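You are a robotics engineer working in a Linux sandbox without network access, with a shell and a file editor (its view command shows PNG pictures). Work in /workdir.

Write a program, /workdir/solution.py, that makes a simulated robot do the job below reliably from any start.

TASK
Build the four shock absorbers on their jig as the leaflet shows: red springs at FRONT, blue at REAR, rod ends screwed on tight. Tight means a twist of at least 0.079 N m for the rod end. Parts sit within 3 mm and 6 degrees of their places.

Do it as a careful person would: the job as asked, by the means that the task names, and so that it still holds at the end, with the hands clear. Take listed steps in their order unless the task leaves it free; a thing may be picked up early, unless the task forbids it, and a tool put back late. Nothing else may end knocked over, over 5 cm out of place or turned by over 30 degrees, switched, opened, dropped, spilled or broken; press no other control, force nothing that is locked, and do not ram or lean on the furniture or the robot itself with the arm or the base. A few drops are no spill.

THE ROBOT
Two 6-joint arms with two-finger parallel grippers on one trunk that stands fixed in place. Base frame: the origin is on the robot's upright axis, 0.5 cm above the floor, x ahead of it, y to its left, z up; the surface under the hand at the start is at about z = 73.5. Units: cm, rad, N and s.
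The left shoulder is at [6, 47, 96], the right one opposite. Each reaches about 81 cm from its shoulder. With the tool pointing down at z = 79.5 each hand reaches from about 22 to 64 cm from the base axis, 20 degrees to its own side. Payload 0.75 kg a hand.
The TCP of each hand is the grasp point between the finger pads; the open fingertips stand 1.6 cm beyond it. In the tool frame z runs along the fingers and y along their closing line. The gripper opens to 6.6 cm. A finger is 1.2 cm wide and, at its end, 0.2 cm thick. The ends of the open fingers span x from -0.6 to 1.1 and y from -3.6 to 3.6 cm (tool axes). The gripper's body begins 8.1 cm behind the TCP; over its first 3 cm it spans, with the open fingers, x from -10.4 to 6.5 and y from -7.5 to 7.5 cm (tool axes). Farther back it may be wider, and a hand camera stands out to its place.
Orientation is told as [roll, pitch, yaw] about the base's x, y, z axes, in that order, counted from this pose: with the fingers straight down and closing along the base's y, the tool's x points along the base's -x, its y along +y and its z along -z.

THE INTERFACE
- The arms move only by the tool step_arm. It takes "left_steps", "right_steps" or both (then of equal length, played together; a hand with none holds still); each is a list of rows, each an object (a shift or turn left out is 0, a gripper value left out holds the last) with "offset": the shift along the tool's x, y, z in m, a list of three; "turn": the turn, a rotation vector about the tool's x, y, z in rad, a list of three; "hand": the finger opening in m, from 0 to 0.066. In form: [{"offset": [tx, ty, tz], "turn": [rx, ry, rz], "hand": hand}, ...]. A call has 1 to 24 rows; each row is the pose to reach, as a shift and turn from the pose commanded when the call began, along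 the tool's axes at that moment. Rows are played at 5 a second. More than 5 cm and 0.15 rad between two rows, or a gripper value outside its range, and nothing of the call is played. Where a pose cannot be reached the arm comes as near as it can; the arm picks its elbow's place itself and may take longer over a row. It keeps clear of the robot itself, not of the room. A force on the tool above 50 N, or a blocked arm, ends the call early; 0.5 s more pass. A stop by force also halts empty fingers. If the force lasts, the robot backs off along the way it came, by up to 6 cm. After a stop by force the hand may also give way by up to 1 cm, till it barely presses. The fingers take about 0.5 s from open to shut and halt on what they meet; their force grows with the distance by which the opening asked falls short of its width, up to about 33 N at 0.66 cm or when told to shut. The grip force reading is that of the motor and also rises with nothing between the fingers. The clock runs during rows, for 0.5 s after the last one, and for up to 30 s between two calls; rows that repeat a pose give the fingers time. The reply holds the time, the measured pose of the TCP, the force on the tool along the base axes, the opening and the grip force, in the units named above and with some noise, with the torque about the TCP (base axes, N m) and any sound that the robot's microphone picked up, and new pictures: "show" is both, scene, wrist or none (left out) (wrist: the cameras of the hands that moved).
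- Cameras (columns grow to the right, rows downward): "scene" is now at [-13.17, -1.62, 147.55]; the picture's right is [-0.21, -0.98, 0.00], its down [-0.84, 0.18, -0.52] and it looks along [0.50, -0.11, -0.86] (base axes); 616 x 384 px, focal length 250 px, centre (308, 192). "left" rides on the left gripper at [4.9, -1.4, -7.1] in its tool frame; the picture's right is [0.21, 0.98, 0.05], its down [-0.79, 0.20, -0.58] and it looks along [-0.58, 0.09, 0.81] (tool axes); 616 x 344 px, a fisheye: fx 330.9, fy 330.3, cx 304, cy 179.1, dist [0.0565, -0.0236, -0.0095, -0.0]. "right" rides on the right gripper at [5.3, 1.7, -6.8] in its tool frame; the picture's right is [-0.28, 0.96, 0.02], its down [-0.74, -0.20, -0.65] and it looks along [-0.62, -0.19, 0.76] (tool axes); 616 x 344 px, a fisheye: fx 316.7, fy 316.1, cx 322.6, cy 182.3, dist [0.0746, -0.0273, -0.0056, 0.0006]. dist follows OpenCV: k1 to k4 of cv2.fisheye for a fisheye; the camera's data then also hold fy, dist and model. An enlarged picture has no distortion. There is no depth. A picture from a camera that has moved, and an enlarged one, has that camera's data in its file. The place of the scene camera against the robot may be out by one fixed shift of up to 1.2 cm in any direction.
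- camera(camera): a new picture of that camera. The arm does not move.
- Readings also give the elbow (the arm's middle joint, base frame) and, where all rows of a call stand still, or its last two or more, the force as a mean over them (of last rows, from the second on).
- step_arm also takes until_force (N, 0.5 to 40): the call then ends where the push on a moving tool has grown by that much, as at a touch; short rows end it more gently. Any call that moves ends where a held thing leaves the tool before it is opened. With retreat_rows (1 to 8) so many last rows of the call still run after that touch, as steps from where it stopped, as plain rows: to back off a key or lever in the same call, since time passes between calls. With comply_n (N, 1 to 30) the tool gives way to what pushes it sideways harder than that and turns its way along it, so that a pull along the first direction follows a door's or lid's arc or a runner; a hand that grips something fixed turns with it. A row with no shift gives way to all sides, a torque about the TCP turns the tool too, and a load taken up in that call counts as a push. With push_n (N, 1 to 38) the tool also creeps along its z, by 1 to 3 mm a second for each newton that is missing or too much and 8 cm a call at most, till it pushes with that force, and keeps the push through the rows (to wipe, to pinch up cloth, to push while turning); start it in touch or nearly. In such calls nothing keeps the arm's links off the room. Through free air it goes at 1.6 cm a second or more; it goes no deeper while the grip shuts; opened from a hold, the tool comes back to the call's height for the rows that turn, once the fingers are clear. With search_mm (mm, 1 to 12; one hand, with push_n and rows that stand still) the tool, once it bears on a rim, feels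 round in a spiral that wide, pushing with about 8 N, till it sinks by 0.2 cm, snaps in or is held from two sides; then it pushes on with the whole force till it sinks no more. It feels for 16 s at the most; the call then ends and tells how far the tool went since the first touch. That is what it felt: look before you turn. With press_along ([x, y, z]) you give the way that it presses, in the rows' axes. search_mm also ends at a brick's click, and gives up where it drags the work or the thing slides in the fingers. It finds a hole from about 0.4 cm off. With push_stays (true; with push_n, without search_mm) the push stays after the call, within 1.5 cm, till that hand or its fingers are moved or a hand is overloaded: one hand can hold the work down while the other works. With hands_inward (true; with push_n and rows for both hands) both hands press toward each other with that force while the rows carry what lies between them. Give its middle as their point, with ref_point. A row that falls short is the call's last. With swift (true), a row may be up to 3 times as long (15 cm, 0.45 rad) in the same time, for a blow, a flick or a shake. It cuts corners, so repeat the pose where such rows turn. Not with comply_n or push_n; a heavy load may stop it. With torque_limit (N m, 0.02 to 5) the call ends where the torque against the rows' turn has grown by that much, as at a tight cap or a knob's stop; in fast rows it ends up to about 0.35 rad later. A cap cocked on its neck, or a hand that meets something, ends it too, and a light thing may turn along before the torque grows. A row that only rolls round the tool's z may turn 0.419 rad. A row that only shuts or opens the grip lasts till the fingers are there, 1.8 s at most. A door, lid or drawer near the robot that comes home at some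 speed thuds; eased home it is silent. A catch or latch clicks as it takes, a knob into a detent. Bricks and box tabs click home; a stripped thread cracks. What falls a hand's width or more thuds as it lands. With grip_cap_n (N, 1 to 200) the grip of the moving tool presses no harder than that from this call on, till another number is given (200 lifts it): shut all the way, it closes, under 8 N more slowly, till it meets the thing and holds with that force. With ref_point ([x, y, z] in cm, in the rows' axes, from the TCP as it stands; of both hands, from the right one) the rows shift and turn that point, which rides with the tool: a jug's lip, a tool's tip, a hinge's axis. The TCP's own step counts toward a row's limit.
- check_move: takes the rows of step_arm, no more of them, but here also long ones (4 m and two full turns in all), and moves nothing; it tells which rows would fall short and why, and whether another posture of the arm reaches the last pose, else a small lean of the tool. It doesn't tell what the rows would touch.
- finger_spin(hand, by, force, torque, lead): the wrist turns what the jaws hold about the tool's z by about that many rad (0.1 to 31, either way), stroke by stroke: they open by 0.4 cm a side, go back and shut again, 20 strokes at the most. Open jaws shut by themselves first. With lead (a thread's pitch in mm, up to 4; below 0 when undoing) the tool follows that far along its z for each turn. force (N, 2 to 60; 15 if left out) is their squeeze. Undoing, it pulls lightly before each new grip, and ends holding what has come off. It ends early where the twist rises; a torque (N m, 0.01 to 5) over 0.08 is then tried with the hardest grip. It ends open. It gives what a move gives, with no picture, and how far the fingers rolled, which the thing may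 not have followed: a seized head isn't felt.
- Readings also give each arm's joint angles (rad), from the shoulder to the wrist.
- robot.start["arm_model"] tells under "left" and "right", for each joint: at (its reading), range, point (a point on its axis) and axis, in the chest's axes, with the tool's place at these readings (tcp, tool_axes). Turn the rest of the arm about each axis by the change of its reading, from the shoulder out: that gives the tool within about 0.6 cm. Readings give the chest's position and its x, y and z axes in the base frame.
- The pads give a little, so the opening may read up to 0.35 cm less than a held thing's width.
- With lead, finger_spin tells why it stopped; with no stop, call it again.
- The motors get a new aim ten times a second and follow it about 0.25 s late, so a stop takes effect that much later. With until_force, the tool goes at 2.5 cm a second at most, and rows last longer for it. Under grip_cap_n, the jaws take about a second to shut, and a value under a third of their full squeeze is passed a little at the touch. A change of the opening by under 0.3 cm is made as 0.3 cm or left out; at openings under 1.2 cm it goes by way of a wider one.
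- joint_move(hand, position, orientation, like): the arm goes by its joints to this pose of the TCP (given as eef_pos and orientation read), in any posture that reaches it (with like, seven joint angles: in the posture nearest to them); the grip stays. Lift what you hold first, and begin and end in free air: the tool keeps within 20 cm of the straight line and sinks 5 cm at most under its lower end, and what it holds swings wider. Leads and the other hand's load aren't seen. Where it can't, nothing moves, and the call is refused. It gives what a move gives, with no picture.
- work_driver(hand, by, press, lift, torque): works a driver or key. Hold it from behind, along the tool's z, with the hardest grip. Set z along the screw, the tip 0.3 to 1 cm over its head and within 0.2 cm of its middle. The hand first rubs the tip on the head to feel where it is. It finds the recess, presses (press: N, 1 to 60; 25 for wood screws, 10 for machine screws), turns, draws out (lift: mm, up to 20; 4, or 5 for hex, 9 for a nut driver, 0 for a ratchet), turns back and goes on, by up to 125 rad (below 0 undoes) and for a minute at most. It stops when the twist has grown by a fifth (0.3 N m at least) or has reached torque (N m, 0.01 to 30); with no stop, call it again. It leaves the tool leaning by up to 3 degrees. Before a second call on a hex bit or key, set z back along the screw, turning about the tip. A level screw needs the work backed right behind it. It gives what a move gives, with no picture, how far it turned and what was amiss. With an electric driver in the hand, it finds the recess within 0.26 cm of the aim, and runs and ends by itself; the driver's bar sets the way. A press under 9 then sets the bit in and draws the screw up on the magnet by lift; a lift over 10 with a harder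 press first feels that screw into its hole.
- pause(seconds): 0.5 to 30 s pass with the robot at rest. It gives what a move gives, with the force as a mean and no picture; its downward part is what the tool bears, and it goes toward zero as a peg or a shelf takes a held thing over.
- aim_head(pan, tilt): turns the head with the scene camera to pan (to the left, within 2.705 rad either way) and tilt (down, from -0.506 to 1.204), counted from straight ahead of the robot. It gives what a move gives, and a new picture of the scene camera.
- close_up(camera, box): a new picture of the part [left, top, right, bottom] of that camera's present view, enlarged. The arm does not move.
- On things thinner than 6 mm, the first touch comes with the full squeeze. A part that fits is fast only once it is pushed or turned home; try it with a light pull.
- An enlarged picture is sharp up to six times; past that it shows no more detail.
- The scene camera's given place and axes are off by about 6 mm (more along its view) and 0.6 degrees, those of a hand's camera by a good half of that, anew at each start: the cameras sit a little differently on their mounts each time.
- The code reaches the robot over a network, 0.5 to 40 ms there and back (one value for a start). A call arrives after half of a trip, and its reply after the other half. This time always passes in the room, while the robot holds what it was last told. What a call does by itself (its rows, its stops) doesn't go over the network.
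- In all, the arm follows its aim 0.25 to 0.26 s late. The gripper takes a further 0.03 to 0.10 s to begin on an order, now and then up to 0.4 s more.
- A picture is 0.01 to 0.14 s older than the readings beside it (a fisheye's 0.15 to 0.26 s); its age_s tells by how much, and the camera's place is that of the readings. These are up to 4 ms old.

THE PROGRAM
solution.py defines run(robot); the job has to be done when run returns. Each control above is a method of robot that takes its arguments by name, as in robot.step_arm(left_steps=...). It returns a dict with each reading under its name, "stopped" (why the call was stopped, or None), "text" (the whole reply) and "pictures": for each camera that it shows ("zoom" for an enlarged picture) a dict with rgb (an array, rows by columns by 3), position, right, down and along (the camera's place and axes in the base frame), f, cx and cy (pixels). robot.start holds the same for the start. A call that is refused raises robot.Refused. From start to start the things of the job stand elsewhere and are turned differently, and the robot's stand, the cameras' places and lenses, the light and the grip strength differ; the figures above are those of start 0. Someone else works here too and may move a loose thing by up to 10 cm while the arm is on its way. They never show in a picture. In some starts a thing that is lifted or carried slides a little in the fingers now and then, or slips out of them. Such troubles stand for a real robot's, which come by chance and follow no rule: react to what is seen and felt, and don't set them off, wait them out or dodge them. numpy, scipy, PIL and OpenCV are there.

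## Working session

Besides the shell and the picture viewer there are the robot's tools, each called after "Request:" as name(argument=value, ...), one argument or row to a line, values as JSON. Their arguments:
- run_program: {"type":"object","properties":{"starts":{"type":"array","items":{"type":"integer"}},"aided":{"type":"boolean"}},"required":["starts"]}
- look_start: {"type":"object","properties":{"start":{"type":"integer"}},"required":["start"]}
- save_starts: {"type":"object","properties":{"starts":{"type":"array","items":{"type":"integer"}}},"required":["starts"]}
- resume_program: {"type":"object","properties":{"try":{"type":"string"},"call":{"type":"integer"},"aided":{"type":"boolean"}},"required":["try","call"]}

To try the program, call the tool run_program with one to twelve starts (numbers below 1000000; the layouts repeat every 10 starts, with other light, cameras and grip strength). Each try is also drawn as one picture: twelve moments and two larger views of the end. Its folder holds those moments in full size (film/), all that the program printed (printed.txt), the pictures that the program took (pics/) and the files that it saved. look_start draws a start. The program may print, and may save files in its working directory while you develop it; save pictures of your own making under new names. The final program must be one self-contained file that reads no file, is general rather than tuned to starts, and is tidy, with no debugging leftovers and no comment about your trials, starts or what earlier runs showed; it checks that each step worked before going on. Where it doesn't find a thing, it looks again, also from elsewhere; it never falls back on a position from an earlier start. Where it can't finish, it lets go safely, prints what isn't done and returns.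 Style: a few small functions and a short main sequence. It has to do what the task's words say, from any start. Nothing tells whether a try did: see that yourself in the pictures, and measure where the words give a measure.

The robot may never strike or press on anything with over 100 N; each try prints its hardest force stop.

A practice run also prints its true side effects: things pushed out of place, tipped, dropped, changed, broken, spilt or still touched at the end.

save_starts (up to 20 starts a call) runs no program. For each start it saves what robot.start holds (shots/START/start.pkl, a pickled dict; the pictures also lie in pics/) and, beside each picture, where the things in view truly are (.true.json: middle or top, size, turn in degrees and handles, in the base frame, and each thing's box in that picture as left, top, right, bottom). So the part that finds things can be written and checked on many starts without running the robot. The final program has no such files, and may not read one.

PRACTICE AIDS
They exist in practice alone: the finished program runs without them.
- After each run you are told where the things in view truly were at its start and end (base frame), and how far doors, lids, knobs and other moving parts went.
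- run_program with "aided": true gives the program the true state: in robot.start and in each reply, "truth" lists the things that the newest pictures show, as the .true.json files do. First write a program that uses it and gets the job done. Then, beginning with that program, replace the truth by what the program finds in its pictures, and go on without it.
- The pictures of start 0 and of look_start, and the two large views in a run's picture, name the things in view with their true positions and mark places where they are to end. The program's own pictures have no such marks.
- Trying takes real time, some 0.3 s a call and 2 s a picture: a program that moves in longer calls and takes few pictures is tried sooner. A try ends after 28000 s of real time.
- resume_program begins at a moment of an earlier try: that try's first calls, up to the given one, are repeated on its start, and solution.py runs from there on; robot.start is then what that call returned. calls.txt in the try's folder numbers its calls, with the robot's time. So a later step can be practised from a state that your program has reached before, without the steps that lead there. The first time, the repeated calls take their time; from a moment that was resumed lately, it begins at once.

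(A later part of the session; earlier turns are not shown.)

```bash
cd /workdir; cat src/00* src/10* src/20* src/30* 2>/dev/null
```

```text
"""Builds four shock absorbers on their jig with two soft arms, guided by the cameras.

Lengths are in cm, angles in rad, poses are 4 x 4 matrices in the base frame.
"""
import contextlib
import functools
import itertools

import cv2
import numpy as np
from numpy.linalg import inv, norm
from scipy.ndimage import binary_erosion, binary_fill_holes
from scipy.optimize import least_squares
from scipy.spatial.distance import cdist
from scipy.spatial.transform import Rotation


class Setback(Exception):
    """A step did not work."""


# ---------------------------------------------------------------- geometry

UP = np.array([0.0, 0.0, 1.0])
AZIMUTHS = np.arange(24) * np.pi / 12
FINGERS_DOWN = np.diag([-1.0, 1.0, -1.0])


def pose(position=(0, 0, 0), rotation=None):
    result = np.eye(4)
    result[:3, 3] = position
    if rotation is not None:
        result[:3, :3] = rotation
    return result


def rot(vector):
    return cv2.Rodrigues(np.asarray(vector, float))[0]


def rotvec(matrix):
    return Rotation.from_matrix(matrix[:3, :3]).as_rotvec()


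def rot_y(angle):
    return rot([0, angle, 0])


def rot_z(angle):
    return rot([0, 0, angle])


def unit(vectors):
    return vectors / (norm(vectors, axis=-1, keepdims=True) + 1e-12)


def wrap(angle, period=2 * np.pi):
    return (angle + period / 2) % period - period / 2


def heading(vector):
    return np.arctan2(vector[1], vector[0])


def tilt(frame):
    return np.arccos(np.clip(frame[2, 2], -1, 1))


def swing(start, end):
    """The least turn that takes one direction into the other."""
    axis = np.cross(start, end)
    return unit(axis) * np.arctan2(norm(axis), np.dot(start, end))


def apply(frame, points):
    return np.asarray(points, float) @ frame[:3, :3].T + frame[:3, 3]


def moved(frame, shift=(0, 0, 0), turn=(0, 0, 0), about=None):
    """The frame turned about a point (its origin by default) and shifted, along the base axes."""
    about = frame[:3, 3] if about is None else about
    rotation = rot(turn)
    return pose(about - rotation @ about + shift, rotation) @ frame


def raised(frame, height):
    return pose(height * UP) @ frame


def grid(*axes):
    return np.stack(np.meshgrid(*axes, indexing="ij"), -1).reshape(-1, len(axes))


def span(half, step):
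    count = int(np.ceil(half / step))
    return np.arange(-count, count + 1) * step


def placed(frame, balls):
    """Balls are rows of a centre and a radius."""
    return np.c_[apply(frame, balls[:, :3]), balls[:, 3]]


def gap(balls, others):
    return (cdist(balls[:, :3], others[:, :3]) - balls[:, 3:] - others[:, 3]).min(initial=np.inf)


# ---------------------------------------------------------------- shapes
# An edge sample is a point, a tangent and the signed radius by which the edge is rounded.

def line(start, end, count, radius=0.0):
    start, end = np.array(start, float), np.array(end, float)
    points = np.linspace(start, end, count + 2)[1:-1]
    return np.vstack([np.c_[points, np.tile([*unit(end - start), side], (count, 1))]
                      for side in {radius, -radius}])


def circle(radius, height):
    angles = np.linspace(0, 2 * np.pi, int(12 + 26 * radius), endpoint=False)
    cos, sin, zero = np.cos(angles), np.sin(angles), 0 * angles
    return np.c_[radius * cos, radius * sin, zero + height, -sin, cos, zero, zero]


def cylinder(radius, low, high):
    sides = line(low * UP, high * UP, int(2 + 5 * (high - low)), radius)
    return np.vstack([circle(radius, low), circle(radius, high), sides])


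def rectangle(xs, ys, height):
    corners = np.array([(xs[i], ys[j], height) for i, j in ((0, 0), (1, 0), (1, 1), (0, 1), (0, 0))])
    return np.vstack([line(a, b, int(1.5 * norm(b - a)) + 3) for a, b in zip(corners, corners[1:])])


def block_edges(half, centre, radius=0.0):
    corners = grid(*[[radius - h, h - radius] for h in half]) + centre
    return np.vstack([line(a, b, int(1.5 * norm(b - a)) + 4, radius)
                      for a, b in itertools.combinations(corners, 2) if np.count_nonzero(a != b) == 1])


def block(half, centre, radius=0.0):
    """Inside test of a rounded block."""
    core = np.array(half) - radius - 0.01
    return lambda p: norm(np.maximum(np.abs(p - centre) - core, 0), axis=-1) <= radius


def tube(radius, low, high, bore=-1.0):
    """Inside test of a tube on the z axis."""
    def inside(p):
        distance = np.hypot(p[..., 0], p[..., 1])
        return (distance > bore + 0.02) & (distance < radius - 0.02) & (p[..., 2] > low) & (p[..., 2] < high)
    return inside


def row_of_balls(start, end, count):
    return np.linspace(start, end, count)


class Shape:
    """Edges to look for, solids that hide edges, and balls to keep clear of."""

    def __init__(self, name, edges, solids, balls):
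        self.name, self.edges, self.solids, self.balls = name, np.vstack(edges), solids, np.vstack(balls)
        self.height = self.edges[:, 2].max()


class Thing:
    """A shape at a pose and scale."""

    def __init__(self, shape, frame, scale):
        self.shape, self.pose, self.scale = shape, frame, scale

    def at(self, frame):
        return Thing(self.shape, frame, self.scale)

    def shifted(self, shift):
        return self.at(pose(shift) @ self.pose)

    def seen_as(self, shape, frame):
        """Another shape that has this pose within the thing's shape."""
        return Thing(shape, self.pose @ pose(frame[:3, 3] * self.scale, frame[:3, :3]), self.scale)

    def point(self, height):
        return apply(self.pose, height * self.scale * UP)

    @property
    def middle(self):
        return self.point(self.shape.height / 2)

    @property
    def balls(self):
        return placed(self.pose, self.shape.balls * self.scale)

    def contains(self, points):
        local = apply(inv(self.pose), points) / self.scale
        return np.any([inside(local) for inside in self.shape.solids], axis=0)


def obstacle(balls):
    return Thing(Shape("obstacle", [np.zeros(7)], [], [np.reshape(balls, (-1, 4))]), pose(), 1.0)


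@functools.lru_cache
def fingers_shape(width):
    """The fingertips in the tool frame, with balls round the whole hand."""
    edges, balls = [], [row_of_balls((x, -6, -10, 2.5), (x, 6, -10, 2.5), 5) for x in (-1.5, 1.5)]
    balls += [row_of_balls((0, 0, -14, 4.5), (0, 0, -20, 4.5), 3), (-8, -1.5, -13, 3.6), (-8, 1.5, -13, 3.6)]
    for side in (1, -1):
        tip, back, window = ((np.array(points) + (0, width / 2, 0)) * (1, side, 1) for points in (
            [(-0.156, -0.01, 1.6), (0.85, -0.01, 1.6), (0.85, 0.16, 1.6), (-0.156, 0.16, 1.6)],
            [(-1.2, 0.281, -1.4), (1.435, 0.281, -1.4), (1.45, 1.44, -1.4), (-1.3, 1.44, -1.4)],
            [(0.24, 0.164, -0.19), (-0.185, 0.281, -1.4), (0.47, 0.281, -1.4)]))
        edges += [line(a, b, 20) for a, b in zip(tip, back)] + [line(tip[0], tip[1], 14), line(tip[1], tip[2], 3)]
        edges += [line(window[0], corner, 10) for corner in window[1:]]
        for depth in (0.1, 0.45, 0.9, 1.5, 2.3, 3.3, 4.6, 6.2, 8.0):
            radius, flare = min(0.09 + 0.17 * depth, 1.2), min(depth, 6.2)
            y = side * (width / 2 + 0.07 * flare + radius)
            balls.append(row_of_balls((radius - 0.2 - 0.4 * flare, y, 1.6 - depth, radius),
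                                      (0.88 + 0.28 * flare - radius, y, 1.6 - depth, radius), 3))

    def inside(p):
        x, y, depth = p[..., 0], np.abs(p[..., 1]) - width / 2, 1.6 - p[..., 2]
        return ((depth > 0) & (depth < 7) & (y > 0.02 + 0.097 * depth) & (y < 0.13 + 0.427 * depth)
                & (x > -0.13 - 0.348 * depth) & (x < 0.82 + 0.195 * depth))
    return Shape("fingers", edges, [inside], balls)


def reframed(name, shape, frame):
    """The same shape, set into other axes."""
    edges = np.c_[apply(frame, shape.edges[:, :3]), shape.edges[:, 3:6] @ frame[:3, :3].T, shape.edges[:, 6]]
    return Shape(name, [edges], [Thing(shape, frame, 1.0).contains], [placed(frame, shape.balls)])


def spring_shape(name):
    ends = [(0, 0.545), (5.305, 5.85)]
    edges = [circle(radius, height) for radius in (1.25, 1.095) for height in np.ravel(ends)]
    edges += [line(low * UP, high * UP, 4, 1.29) for low, high in ends]
    return Shape(name, edges, [tube(1.25, *end, 1.095) for end in ends],
                 [row_of_balls((0, 0, 0.8, 1.45), (0, 0, 5, 1.45), 4)])


def eye_edges(block_size, ring_height, ring_depth):
    """Edges of a flat eye with a metal ring on each face."""
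    rings = [circle(radius, side * ring_depth) for radius in (0.346, 0.346, 0.142) for side in (1, -1)]
    return block_edges(*block_size), np.vstack(rings)[:, [0, 2, 1, 3, 5, 4, 6]] + np.eye(7)[2] * ring_height


PLATE_THICKNESS, SOCKET_HEIGHT = 0.58, 1.3
PLATE = ((4.2, 14.99, PLATE_THICKNESS / 2), (-0.04, 0, -PLATE_THICKNESS / 2))
SOCKET_PLACES = np.array([(0, y, 0) for y in (10.5, 3.5, -3.5, -10.5)])
SOCKET_BLOCKS = [((1.15, 1.45, SOCKET_HEIGHT / 2), place + SOCKET_HEIGHT / 2 * UP) for place in SOCKET_PLACES]
SOCKET = Shape("socket", [block_edges(SOCKET_BLOCKS[0][0], SOCKET_HEIGHT / 2 * UP)], [tube(1, 0, 1)], [(0, 0, 0.3, 1.9)])
JIG = Shape("jig",
            [block_edges(*PLATE), rectangle((-3.59, -2), (1.8, 12.2), 0), rectangle((-3.59, -2), (-12.2, -1.8), 0),
             *[block_edges(*socket) for socket in SOCKET_BLOCKS],
             *[rectangle((-0.42, 0.42), (y - 0.75, y + 0.75), 1.14) for _, y, _ in SOCKET_PLACES]],
            [block(*PLATE), *[block(half - 0.08 * UP, centre - 0.08 * UP) for half, centre in SOCKET_BLOCKS]],
            [*[(*edge[:3], 0.45) for edge in rectangle((-3.9, 3.9), (-14.7, 14.7), -0.3)],
             *[(0, y, 0.3, 1.9) for _, y, _ in SOCKET_PLACES]])

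STRIP_HEIGHT, STAND_FLOOR = 0.97, 0.62
BOARD = ((9.12, 2.47, STRIP_HEIGHT / 2), STRIP_HEIGHT / 2 * UP)
PEG_PLACES = np.array([(x, 0, STRIP_HEIGHT) for x in (-6.92, -2.31, 2.31, 6.92)])
STRIP = Shape("peg strip", [block_edges(*BOARD), *[line(peg, peg + 0.5 * UP, 4, 0.17) for peg in PEG_PLACES]],
              [block(*BOARD)],
              [*[(*edge[:3], 0.45) for edge in rectangle((-8.7, 8.7), (-2.05, 2.05), 0.3)],
               *[(*peg + 0.3 * UP, 0.2) for peg in PEG_PLACES]])

COLLAR = Shape("collar", [cylinder(1.43, 0, 0.9), circle(1.075, 0.9), circle(1.015, 0.84), circle(1.015, 0.06)],
               [tube(1.43, 0, 0.9, 1.06)], [(0, 0, 0.1, 1.5)])
CUP_STEPS = [(1.07, 0, 0.35), (1.4, 0.35, 0.85), (0.7, 0.85, 1.15)]
CUP = Shape("cup", [*[cylinder(*step) for step in CUP_STEPS], circle(0.233, 1.15)],
            [tube(*step) for step in CUP_STEPS], [(0, 0, 0.1, 1.5)])
RED_SPRING, BLUE_SPRING = spring_shape("red spring"), spring_shape("blue spring")

ROD_HEAD, DAMPER_EYE = ((0.688, 0.352, 0.697), 1.705 * UP, 0.245), ((0.684, 0.372, 0.8), 0.8 * UP, 0.18)
ROD_END = Shape("rod end", [cylinder(0.542, 0, 1.015), circle(0.3, 0), *eye_edges(ROD_HEAD, 1.71, 0.378)],
                [tube(0.542, 0, 1.015), block(*ROD_HEAD), block((0.4, 0.408, 0.4), 1.71 * UP)],
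                [(0, 0, 0.55, 0.7), (0, 0, 1.75, 0.8)])
FLAT = 1.71  # the tilt of a rod end that lies on a face
ON_ITS_FACE = pose((0, 1.19, 0.68), rot([FLAT, 0, 0]))
LYING_ROD_END = reframed("lying rod end", ROD_END, ON_ITS_FACE)

DAMPER_STEPS = [(1.3, 1.19, 2.14), (1, 2.19, 6.81), (0.595, 7, 7.3), (0.187, 7.4, 9.8), (0.187, 9.8, 10.52)]
DAMPER = Shape("damper",
               [*[cylinder(*step) for step in DAMPER_STEPS], circle(0.815, 7), circle(0.5, 7.4), circle(0.1, 10.6),
                *eye_edges(DAMPER_EYE, 0.585, 0.433)],
               [*[tube(*step) for step in DAMPER_STEPS], tube(1.25, 2, 2.18), tube(0.815, 6, 7), tube(0.5, 7, 7.4),
                block(*DAMPER_EYE)],
               [(0, 0, 0.7, 0.8), row_of_balls((0, 0, 1.8, 1.3), (0, 0, 6.3, 1.1), 5),
                row_of_balls((0, 0, 7.5, 0.3), (0, 0, 10.4, 0.3), 6)])
ROD = Shape("damper's rod", [DAMPER.edges[DAMPER.edges[:, 2] > 5.5]], DAMPER.solids, DAMPER.balls)
EYE = Shape("eye", [cylinder(*DAMPER_STEPS[0]), *eye_edges(DAMPER_EYE, 0.585, 0.433)], DAMPER.solids, DAMPER.balls)




# ---------------------------------------------------------------- pictures

RAY_STEPS = np.r_[np.geomspace(0.06, 1.5, 14), np.arange(1.8, 12, 0.4)]
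# Shares of an outline that meet edges in a picture.
FAINTLY, FAIRLY, CLEARLY = 0.3, 0.4, 0.55


def best_first(pairs):
    return sorted(pairs, key=lambda pair: -pair[1])


def camera_pose(picture):
    axes = np.c_[picture["right"], picture["down"], picture["along"]]
    return pose(picture["position"], Rotation.from_matrix(axes).as_matrix())


def box_round(pixel, size, picture):
    """A box of that size round the pixel, pushed inside the picture."""
    half = np.array(size) / 2
    centre = np.clip(pixel, half, np.array(picture["rgb"].shape[1::-1]) - half)
    return np.r_[centre - half, centre + half].tolist()


class View:
    """An enlarged picture and the pose of its camera."""

    def __init__(self, picture, camera):
        self.camera = camera
        self.focal, self.centre = picture["f"], np.array([picture["cx"], picture["cy"]])
        self.rgb = picture["rgb"]
        self.size = np.array(self.rgb.shape[1::-1])
        self.image = cv2.GaussianBlur(20 * np.sqrt(self.rgb.astype(np.float32) + 10), (0, 0), 0.9)
        self.noise = max(np.median(norm(self.image[::3, 2:] - self.image[::3, :-2], axis=2)), 0.8)
        self.maps = {}

    def project(self, points):
        local = (points - self.camera[:3, 3]) @ self.camera[:3, :3]
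        return local[..., :2] / np.maximum(local[..., 2:], 0.01) * self.focal + self.centre

    def shows(self, pixels):
        return np.all((pixels > 3) & (pixels < self.size - 4), axis=-1)

    def on_level(self, pixels, height):
        """The points at that height which these pixels show."""
        rays = np.c_[(np.atleast_2d(pixels) - self.centre) / self.focal, np.ones(np.size(pixels) // 2)]
        rays = rays @ self.camera[:3, :3].T
        return self.camera[:3, 3] + rays * (height - self.camera[2, 3]) / rays[:, 2:]

    def hidden(self, points, things):
        rays = points[:, None] + RAY_STEPS[:, None] * unit(self.camera[:3, 3] - points)[:, None]
        return np.any([thing.contains(rays).any(1) for thing in things], axis=0)

    def outline(self, thing, others=()):
        """Points and tangents of the thing's edges that no solid hides."""
        edges = thing.shape.edges
        points = apply(thing.pose, edges[:, :3] * thing.scale)
        tangents, radius = edges[:, 3:6] @ thing.pose[:3, :3].T, edges[:, 6:] * thing.scale
        toward = self.camera[:3, 3] - points
        toward -= tangents * np.sum(toward * tangents, 1, keepdims=True)
        ratio = np.clip(radius / norm(toward, axis=1, keepdims=True), -1, 1)
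        points += radius * (np.cross(tangents, unit(toward)) * np.sqrt(1 - ratio ** 2) + unit(toward) * ratio)
        keep = (np.abs(ratio[:, 0]) < 1) & ~self.hidden(points, [thing, *others])
        return points[keep], tangents[keep]

    def normals(self, points, tangents):
        along = unit(self.project(points + 0.01 * tangents) - self.project(points))
        return along[:, ::-1] * [-1, 1]

    def edge_maps(self, slack):
        """For eight directions, how surely an edge lies within some pixels."""
        if slack not in self.maps:
            dx, dy = (cv2.Sobel(self.image, -1, *order) / (4 * self.noise) for order in ((1, 0), (0, 1)))
            xx, yy, xy = (np.einsum("ijk,ijk->ij", a, b) for a, b in ((dx, dx), (dy, dy), (dx, dy)))
            strength, direction = (xx + yy) / (xx + yy + 16), np.arctan2(2 * xy, xx - yy)
            disc = cv2.getStructuringElement(cv2.MORPH_ELLIPSE, (2 * slack + 1,) * 2)
            maps = [strength * np.maximum(2 * np.cos(direction - k * np.pi / 4) - 1, 0) for k in range(8)]
            maps = np.array([cv2.GaussianBlur(cv2.dilate(m, disc), (0, 0), 0.7 * slack) for m in maps])
            self.maps[slack] = np.pad(maps - 0.5 * maps.mean(0), ((0, 0), (1, 1), (1, 1)))
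        return self.maps[slack]

    def scan(self, thing, shifts, slack, others=(), samples=120):
        """How well the thing's outline, as far as it is in view, meets the picture's edges at each of the shifts."""
        points, tangents = self.outline(thing, others)
        shown = np.flatnonzero(self.shows(self.project(points)))
        if len(shown) < 12:
            return -1e-6 * norm(shifts, axis=1)
        chosen = shown[np.linspace(0, len(shown) - 1, min(samples, len(shown))).astype(int)]
        bins = np.round(heading(self.normals(points[chosen], tangents[chosen]).T) * 8 / np.pi).astype(int) % 8
        points, shifts = apply(inv(self.camera), points[chosen]), shifts @ self.camera[:3, :3]
        maps, scores = self.edge_maps(slack), []
        for some in np.array_split(shifts.astype(np.float32), len(shifts) // 500 + 1):
            *across, depth = some.T[:, :, None] + points.T.astype(np.float32)[:, None]
            u, v = (np.clip(x / depth * float(self.focal) + float(centre + 1.5), 0, int(size) + 1).astype(int)
                    for x, centre, size in zip(across, self.centre, self.size))
            scores.append(maps[bins, v, u].mean(1))
        return np.concatenate(scores)

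    def best_shift(self, thing, shifts, *options):
        """The thing at the best of the shifts, and its score."""
        scores = self.scan(thing, shifts, *options)
        return thing.shifted(shifts[scores.argmax()]), scores.max()

    def crossings(self, pixels, normals, reach):
        """Offsets and weights of the picture's edges along the normals."""
        steps = np.arange(-reach - 2, reach + 3)
        lines = (pixels[:, None] + steps[:, None] * normals[:, None]).astype(np.float32)
        colours = cv2.remap(self.image, lines, None, cv2.INTER_LINEAR, borderMode=cv2.BORDER_REPLICATE)
        slope = norm(colours[:, 2:] - colours[:, :-2], axis=2) / self.noise
        before, peak, after = slope[:, :-2], slope[:, 1:-1], slope[:, 2:]
        offsets = steps[2:-2] + np.clip(0.5 * (before - after) / np.minimum(before - 2 * peak + after, -1e-6), -1, 1)
        return offsets, (peak > before) * (peak >= after) * peak ** 4 / (peak ** 4 + 3.5 ** 4)

    def fit(self, thing, others=(), reach=6.0, sigma=(1, 1, 1, 0.1, 0.1, 0.1), centre=None):
        """The thing moved so that its outline lies on the picture's edges, and the share that does.

        sigma tells how far it may be shifted and turned, reach how many pixels it may be off."""
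        centre = thing.pose[:3, 3] if centre is None else centre
        prior, change, fitted = np.diag(1 / np.square(sigma)), np.zeros(6), thing
        for width in np.geomspace(reach, 0.8, 2 + int(np.log2(reach))):
            points, tangents = self.outline(fitted, others)
            inside = self.shows(self.project(points))
            if inside.sum() < 12:
                return thing, 0.0
            points, normals = points[inside], self.normals(points[inside], tangents[inside])
            pixels = self.project(points)
            offsets, strength = self.crossings(pixels, normals, int(3 * width) + 1)
            slope = np.array([np.sum((self.project(points + 1e-3 * axis) - pixels) * normals, 1)
                              for axis in np.eye(3)]).T / 1e-3
            jacobian, step = np.c_[slope, np.cross(points - centre - change[:3], slope)], np.zeros(6)
            for _ in range(12):
                match = strength * np.exp(-0.5 * ((offsets - (jacobian @ step)[:, None]) / width) ** 2)
                weights = match / (match.sum(1, keepdims=True) + 0.3) / width ** 2
                step = np.linalg.solve(jacobian.T * weights.sum(1) @ jacobian + prior,
                                       jacobian.T @ np.sum(weights * offsets, 1) - prior @ change)
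            change += step
            fitted = thing.at(moved(thing.pose, change[:3], change[3:], centre))
        return fitted, match.max(1).sum() / max(len(points), 25)

    def sweep(self, thing, radius, layer=0.0):
        """Shifts across the line of sight to the thing, and how many pixels they lie apart."""
        ray = thing.middle - self.camera[:3, 3]
        pixel = norm(ray) / self.focal
        slack = int(np.clip(radius / pixel / 15, 2, 5))
        across = span(radius, slack * pixel)
        return grid([layer], across, across) @ np.linalg.svd(ray[None])[2], slack

    def offset(self, things, radius, others=()):
        """The shift at which the things, moved together, best meet the picture's edges."""
        shifts, slack = self.sweep(things[0], radius)
        return shifts[sum(self.scan(thing, shifts, slack, [*things, *others]) for thing in things).argmax()]

    def find(self, thing, radius, others=(), depth=0.0, **options):
        """As fit, for a thing that may be so far off across the line of sight and along it."""
        fits = []
        for layer in span(depth, 0.03 * norm(thing.middle - self.camera[:3, 3])):
            shifts, slack = self.sweep(thing, radius, layer)
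            fits.append(self.fit(self.best_shift(thing, shifts, slack, others)[0], others, 2 * slack, **options))
        return best_first(fits)[0]

    def seek(self, thing, radius, others=(), **options):
        """As find, but where the thing does not show clearly it searches farther."""
        near = self.find(thing, radius, others, **options)
        far = near if near[1] > CLEARLY else self.find(thing, 3 * radius, others, radius, **options)
        return far if far[1] > max(near[1], FAIRLY) + 0.1 else near
```

```bash
cd /workdir; cat src/40* src/50* 
```

```text
# ---------------------------------------------------------------- arms
# Postures count six joints so that the tool's axes are Rz Ry Ry Rz Ry Rz, with straight links.

JOINTS = [0, 1, 3, 4, 5, 6]
LEEWAY = np.array([0.15, 0.025, 0.15, 0.15, 0.15, 0.15])
STRAIGHTEST_ELBOW = 0.2
OPEN_WIDE, SHUT = 6.6, 0.1


class Arm:
    """An arm with its hand camera. Poses are true ones: the readings corrected by the calibration."""

    def __init__(self, robot, side):
        self.robot, self.side = robot, side
        model, self.lens = robot.start["arm_model"][side], robot.start["pictures"][side]
        shoulder, elbow, wrist = np.array(model["point"])[[1, 3, 5]]
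        self.shoulder = shoulder + robot.start["chest position"]
        self.links = [norm(elbow - shoulder), norm(wrist - elbow), norm(model["tcp"] - wrist)]
        self.outward = np.sign(shoulder[1])
        self.signs = np.array([-self.outward, 1, 1, -self.outward, 1, -self.outward])
        self.zeros = np.array([0, 0.196, -0.196, 0, 0, 0])
        self.low, self.high = np.array(model["range"])[JOINTS].T + self.zeros + np.outer([0.4, -0.4], LEEWAY)
        self.low[2] = STRAIGHTEST_ELBOW
        self.offsets, self.shift, self.trim = np.zeros(6), np.zeros(3), np.zeros((2, 6))
        self.note(robot.start)
        self.mount = inv(self.tool) @ camera_pose(self.lens)
        self.aim, self.load, self.squeezing = None, None, False

    def note(self, reply):
        """Takes over the readings of a reply."""
        self.reply, self.width = reply, reply[self.side + "_width"]
        angles = np.array(reply[self.side + "_joint angles"])[JOINTS] * self.signs + self.zeros
        axes = Rotation.from_euler("xyz", reply[self.side + "_orientation"]).as_matrix() @ FINGERS_DOWN
        finer = self.solutions(pose(reply[self.side + "_eef_pos"] + self.shift, axes))
        self.reading = next((q for q in finer if norm(q - angles) < 0.02), angles)

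    @property
    def posture(self):
        return self.reading + self.offsets

    @property
    def tool(self):
        return self.forward(self.posture)

    @property
    def fingers(self):
        return Thing(fingers_shape(self.width), self.tool, 1.0)

    @property
    def held(self):
        return self.load.at(self.tool @ self.load.pose)

    @property
    def camera(self):
        return self.tool @ self.mount

    @property
    def twist(self):
        return self.reply[self.side + "_ft_torque"][2]

    def hold(self, part):
        """Notes where the part in the fingers is."""
        self.load = part.at(inv(self.tool) @ part.pose)

    def elbow(self, q):
        return self.shoulder + self.shift + self.links[0] * rot_z(q[0]) @ rot_y(q[1]) @ UP

    def forward(self, q):
        forearm = rot_z(q[0]) @ rot_y(q[1] + q[2])
        axes = forearm @ rot_z(q[3]) @ rot_y(q[4]) @ rot_z(q[5])
        return pose(self.elbow(q) + self.links[1] * forearm[:, 2] + self.links[2] * axes[:, 2], axes)

    def solutions(self, tool):
        upper, lower, hand = self.links
        wrist = tool[:3, 3] - hand * tool[:3, 2] - self.shoulder - self.shift
        cosine = (wrist @ wrist - upper ** 2 - lower ** 2) / (2 * upper * lower)
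        if abs(cosine) > 1:
            return []
        waist, bend = heading(wrist), np.arccos(cosine)
        lift = np.arctan2(norm(wrist[:2]), wrist[2]) - np.arctan2(lower * np.sin(bend), upper + lower * cosine)
        rest = rot_y(-lift - bend) @ rot_z(-waist) @ tool[:3, :3]
        return [np.array([waist, lift, bend, heading(flip * rest[:, 2]), flip * tilt(rest),
                          np.arctan2(flip * rest[2, 1], -flip * rest[2, 0])]) for flip in (1, -1)]

    def inverse(self, tool, near=None):
        """The posture that reaches the pose, or None. With near, it continues that posture."""
        postures = [q for q in self.solutions(tool)
                    if np.all(q - self.offsets > self.low) and np.all(q - self.offsets < self.high)]
        if near is None:
            return min(postures, key=lambda q: abs(q[3]), default=None)
        return next((q for q in postures if np.abs(q - near).max() < 1.55), None)

    def limited(self, q):
        return np.clip(q, self.low + self.offsets, self.high + self.offsets)

    def balls(self, q, hand):
        """Balls round the forearm, the camera and the hand."""
        tool = self.forward(q)
        forearm = row_of_balls((*self.elbow(q), 5), (*apply(tool, -self.links[2] * UP), 4), 8)
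        return np.vstack([placed(tool, np.vstack([hand, (*apply(self.mount, -0.6 * UP), 1.5)])), forearm])

    def body(self, q, width):
        """The arm as an obstacle."""
        return obstacle(self.balls(q, fingers_shape(width).balls))

    def command(self, q, directions):
        """The motor angles at which the soft joints come to rest in the posture, coming in these directions."""
        hand = self.forward(q)[:3, 2]
        forearm, weight = rot_z(q[0]) @ rot_y(q[1] + q[2]), np.cross(UP, hand)
        lever = np.sin(q[1]) + 0.6 * np.sin(q[1] + q[2]) + 0.15 * hand @ rot_z(q[0])[:, 0]
        sag = [0, 4.5 + 17 * lever, 6, 11 * weight @ forearm[:, 2], 3 * weight @ forearm @ rot_z(q[3])[:, 1], 0]
        friction = np.array([2.0, 10 + 8.5 * abs(lever), 6.5, 2.3, 3, 2.2])
        trim = np.where(directions > 0, *self.trim) * np.abs(directions)
        return q - self.offsets + (directions * friction - sag) / 1000 + trim

    def jump(self, goal):
        """Goes straight through joint space, in legs so short that the robot takes no detour."""
        start = self.posture
        points = np.array([self.forward(q)[:3, 3] for q in np.linspace(start, goal, 9)])
        bulge = norm(points - np.linspace(points[0], points[-1], 9), axis=1).max()
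        dip = points[[0, -1], 2].min() - points[:, 2].min()
        for q in np.linspace(start, goal, 2 + int(np.sqrt(max(bulge / 16, dip / 3))))[1:]:
            self.move_joints(q)

    def move_joints(self, q, halvings=4):
        angles = self.command(q, np.clip((q - self.posture) / 0.02, -1, 1))
        aim = self.forward(angles)
        try:
            self.note(self.robot.joint_move(
                hand=self.side, position=(aim[:3, 3] - self.shift).tolist(),
                orientation=Rotation.from_matrix(aim[:3, :3] @ FINGERS_DOWN).as_euler("xyz").tolist(),
                like=np.insert((angles - self.zeros) * self.signs, 2, 0).tolist()))
        except self.robot.Refused as refusal:
            if halvings < 2: print("refused", self.side, self.posture, q, refusal)  # dev
            if not halvings:
                raise Setback(f"the {self.side} arm was refused: {refusal}") from None
            for leg in ((self.posture + q) / 2, q):
                self.move_joints(leg, halvings - 1)
        else:
            self.finish(aim)

    def finish(self, aim):
        """The commanded pose is known only after a call that ran through."""
        self.aim = None if self.reply["stopped"] or "out of reach" in self.reply["text"] else aim
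        if self.reply["stopped"]:
            raise Setback(f"the {self.side} arm was stopped: {self.reply['stopped']}")

    def play(self, rows, aim, **options):
        try:
            self.note(self.robot.step_arm(**{self.side + "_steps": rows}, **options))
        except self.robot.Refused as refusal:
            self.aim = None
            raise Setback(f"the {self.side} arm was refused: {refusal}") from None
        self.finish(aim)

    def follow(self, tools, free=True):
        """Plays a path of up to 20 poses. In free air, the miss at its end trims the friction model."""
        if self.aim is None:
            self.jump(self.posture)
        path = [self.posture]
        for tool in tools:
            path.append(self.inverse(tool, path[-1]))
            if path[-1] is None:
                raise Setback(f"the {self.side} arm cannot reach that far")
        steps = np.diff(path, axis=0)
        directions = np.sign(steps) * (np.abs(steps) * len(steps) > 0.001)
        aims = [self.forward(self.command(q, d)) for q, d in zip(path, [*directions, directions[-1]])]
        rows = [inv(self.aim) @ aim for aim in aims + aims[-1:]]
        rows = [{"offset": (row[:3, 3] / 100).tolist(), "turn": rotvec(row).tolist()} for row in rows]
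        swift = any(norm(rotvec(b @ inv(a))) > 0.14 for a, b in zip([self.aim, *aims], aims))
        self.play(rows, aims[-1], swift=swift)
        if free:
            miss = np.clip(path[-1] - self.posture, -0.008, 0.008) * [0.4, 0.6, 0.4, 0.1, 0.2, 0.1]
            self.trim = np.clip(self.trim + miss * [directions[-1] > 0, directions[-1] < 0], -0.012, 0.012)

    def slide(self, goal, step=1.0, free=True):
        """Goes along a straight line."""
        start = self.tool
        shift, turn = goal[:3, 3] - start[:3, 3], rotvec(goal @ inv(start))
        count = int(np.clip(max(norm(shift) / step, norm(turn) / 0.06) + 1.5, 1, 20))
        shares = np.sin(np.arange(1, count + 1) / count * np.pi / 2)
        self.follow([moved(start, share * shift, share * turn) for share in shares], free)

    def settle(self, goal, tolerance=0.12, tries=4):
        for _ in range(tries):
            self.slide(goal)
            if norm((goal - self.tool)[:3, 3]) < tolerance:
                break

    def rest(self):
        self.note(self.robot.pause(seconds=0.5))

    def grip(self, width, **options):
        self.squeezing = width == 0
        self.play([{"hand": width / 100}] * 2, self.aim, **options)

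    def open(self, width):
        if abs(self.width - width) > 0.3:
            self.grip(width)

    def look(self, point, radius):
        """An enlarged picture of the hand camera that shows so much round the point."""
        local = apply(inv(self.camera), point)
        angle = np.arctan2(norm(local[:2]), local[2])
        pixel = (self.lens["cx"], self.lens["cy"]) + self.lens["f"] * angle * unit(local[:2])
        size = np.clip(2 * self.lens["f"] * np.arctan(radius / norm(local)), 104, 336)
        reply = self.robot.close_up(camera=self.side, box=box_round(pixel, (size, size), self.lens))
        return View(reply["pictures"]["zoom"], self.camera)


class Head:
    """The scene camera, turned toward the table."""

    def __init__(self, robot, pan):
        self.robot = robot
        self.lens = robot.aim_head(pan=pan, tilt=0.85)["pictures"]["scene"]
        self.whole = View(self.lens, camera_pose(self.lens))

    def look(self, point, zoom=6.0):
        box = box_round(self.whole.project(point), self.whole.size / zoom, self.lens)
        return View(self.robot.close_up(camera="scene", box=box)["pictures"]["zoom"], self.whole.camera)

    def panorama(self, points):
        """One sharp picture that shows all the points, put together from enlarged ones."""
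        width, height = self.whole.size
        pixels = self.whole.project(points)
        cells = np.unique(pixels[self.whole.shows(pixels)] * 6 // self.whole.size, axis=0).astype(int)
        rgb = cv2.resize(self.lens["rgb"], None, fx=6, fy=6)
        for column, row in cells:
            box = np.array([column * width, row * height, (column + 1) * width, (row + 1) * height])
            tile = self.robot.close_up(camera="scene", box=(box / 6).tolist())["pictures"]["zoom"]
            place = rgb[box[1]:box[3], box[0]:box[2]]
            place[:] = np.clip(tile["rgb"] * np.median((place + 1.0) / (tile["rgb"] + 1.0), axis=(0, 1)), 0, 255)
        (left, top), (right, bottom) = cells.min(0) * self.whole.size, (cells.max(0) + 1) * self.whole.size
        return View({"rgb": rgb[top:bottom, left:right], "f": tile["f"], "cx": tile["cx"] + box[0] - left,
                     "cy": tile["cy"] + box[1] - top}, self.whole.camera)


# ---------------------------------------------------------------- calibration

ROUGH_TABLE = 74.0
WORK_AREA = grid(np.arange(24, 78, 3), np.arange(-68, 50, 3), [ROUGH_TABLE, ROUGH_TABLE + 6])
SIGHT_ANGLE = 0.4
# How far the six joints, the shoulder's place and the hand camera's axes are apt to be off.
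ERROR_SIZES = [0.02, 0.007, 0.007, 0.1, 0.1, 0.1] + [1.0] * 3 + [0.006] * 3


def leaning(azimuth, lean):
    """Tool axes with the camera on the side of the azimuth and the hand leaning over to that side."""
    return rot_z(azimuth + np.pi) @ rot_y(-lean) @ FINGERS_DOWN


def viewpoint(arm, point, azimuth, elevation, distance):
    """The tool pose from which the hand camera sees the point past the fingertips."""
    axes = leaning(azimuth, np.pi / 2 - elevation - SIGHT_ANGLE)
    return pose(point + distance * rot_z(azimuth) @ rot_y(-elevation)[:, 0] - axes @ arm.mount[:3, 3], axes)


def parked(arm):
    return arm.inverse(pose(arm.shoulder + (17, 20 * arm.outward, 8), leaning(np.pi + 0.85 * arm.outward, 0)))


def calibrate_mount(arm):
    """Shifts the hand camera to where it sees its own fingers."""
    view = arm.look(arm.fingers.point(0.5), 6)
    fingers, share = view.find(arm.fingers, 0.9, depth=0.7, sigma=(1, 1, 1, 0.002, 0.002, 0.002))
    return share, inv(fingers.pose) @ view.camera


def tints(view):
    """At half size, the logarithms of red, green and blue against those of the table round about."""
    small = cv2.pyrDown(view.rgb)
    table = cv2.medianBlur(np.pad(small[::8, ::8], ((20, 20), (20, 20), (0, 0)), "reflect"), 41)[20:-20, 20:-20]
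    return np.moveaxis(np.log((small + 2.0) / (cv2.resize(table, small.shape[1::-1]) + 2.0)), 2, 0)


def closed(mask, size):
    return cv2.morphologyEx(mask.astype(np.uint8), cv2.MORPH_CLOSE, np.ones((size, size)))


def find_jig(view):
    """The jig, from the pair of a red and a blue label that its outline fits best."""
    (red, green, blue), level, labels, found = tints(view), ROUGH_TABLE + PLATE_THICKNESS, [], []
    for mask in red - green > 0.28, (blue - red > 0.75) & (blue > -0.5):
        _, _, stats, middles = cv2.connectedComponentsWithStats(closed(mask, 11))
        areas = stats[:, cv2.CC_STAT_AREA]
        labels.append(view.on_level(2 * middles[(areas > 80) & (areas < 1800)], level))
    for front, rear in itertools.product(*labels):
        if 7 < norm(front - rear) < 21:
            axes = rot_z(heading(front - rear) - np.pi / 2)
            jig = Thing(JIG, pose((front + rear) / 2 + 2.8 * axes[:, 0], axes), 1.0)
            found.append(view.find(jig, 3.5, depth=9, sigma=(3, 3, 3, 0.004, 0.004, 0.1)))
    jig, share = max(found, key=lambda fit: fit[1], default=(None, 0))
    if share < 0.5:
        raise Setback("the jig is not in view")
    place, eye = view.on_level(view.project(jig.point(0)), level)[0], view.camera[:3, 3]
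    return Thing(JIG, pose(place, jig.pose[:3, :3]), norm(place - eye) / norm(jig.point(0) - eye))


def sight_jig(arm, jig):
    """Postures of the arm, each with the pose of its camera against the jig."""
    mounts, sightings = [calibrate_mount(arm)], []
    for turn, elevation, distance in ((0.1, 0.75, 42), (0.9, 0.7, 44), (0.5, 0.9, 36), (-0.4, 0.8, 40),
                                      (1.5, 0.95, 35), (0.5, 0.55, 38), (1.1, 0.95, 33), (-0.15, 0.9, 37),
                                      (1.4, 0.7, 44), (0.45, 0.7, 46), (1.0, 0.9, 38), (0.2, 0.9, 40)):
        posture = arm.inverse(viewpoint(arm, jig.middle, np.pi - turn * arm.outward, elevation, distance))
        if posture is None or len(sightings) == 6:
            continue
        arm.jump(posture)
        arm.rest()
        if len(mounts) < 3:
            mounts.append(calibrate_mount(arm))
            arm.mount = max(mounts, key=lambda fit: fit[0])[1]
        view = arm.look(jig.middle, 20)
        rolls = np.outer(span(0.1, 0.05), unit(jig.middle - view.camera[:3, 3]))
        seen, share = max((view.find(jig.at(moved(jig.pose, turn=roll)), 8, [arm.fingers], 3, sigma=[5] * 6)
                           for roll in rolls), key=lambda fit: fit[1])
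        seen, share = view.fit(seen, [arm.fingers], sigma=[5] * 6)
        if share > 0.55:
            sightings.append((arm.reading, inv(seen.pose) @ view.camera))
    arm.jump(parked(arm))
    if len(sightings) < 3:
        raise Setback(f"the {arm.side} camera does not find the jig")
    return sightings


def calibrate(arms, head, rough):
    """Finds the joints' offsets and the cameras' true poses, and returns the true jig."""
    sightings = [sight_jig(arm, rough) for arm in arms]
    mounts = [arm.mount for arm in arms]

    def jig_of(x):
        return Thing(JIG, pose(rough.pose[:3, 3] + x[:3], rot_z(heading(rough.pose[:, 0]) + x[3])),
                     rough.scale * (1 + x[4]))

    def misses(x):
        result = [x[5:] / np.tile(ERROR_SIZES, 2)]
        for arm, mount, seen, errors in zip(arms, mounts, sightings, x[5:].reshape(2, -1)):
            arm.offsets, arm.shift, arm.mount = errors[:6], errors[6:9], moved(mount, turn=errors[9:], about=UP)
            for reading, camera in seen:
                camera = jig_of(x).pose @ pose(camera[:3, 3] * (1 + x[4]), camera[:3, :3])
                miss = inv(arm.forward(reading + arm.offsets)) @ camera @ inv(arm.mount)
                result += [(apply(miss, 15 * UP) - 15 * UP) / 0.07, rotvec(miss) / 0.003]
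        return np.concatenate(result)

    solution = least_squares(misses, np.zeros(29), x_scale="jac", loss="soft_l1", f_scale=5, max_nfev=15).x
    solution = least_squares(misses, solution, x_scale="jac", loss="cauchy", f_scale=2, max_nfev=15).x
    if np.median(np.abs(misses(solution))) > 2:
        raise Setback("the hand cameras disagree about the jig")
    jig, camera = jig_of(solution), inv(rough.pose) @ head.whole.camera
    head.whole.camera[:] = jig.pose @ pose(camera[:3, 3] * jig.scale / rough.scale, camera[:3, :3])
    print("jig", jig.pose[:3, 3], round(jig.scale, 3), [len(s) for s in sightings], np.abs(misses(solution)).mean().round(2))  # dev
    return jig
```

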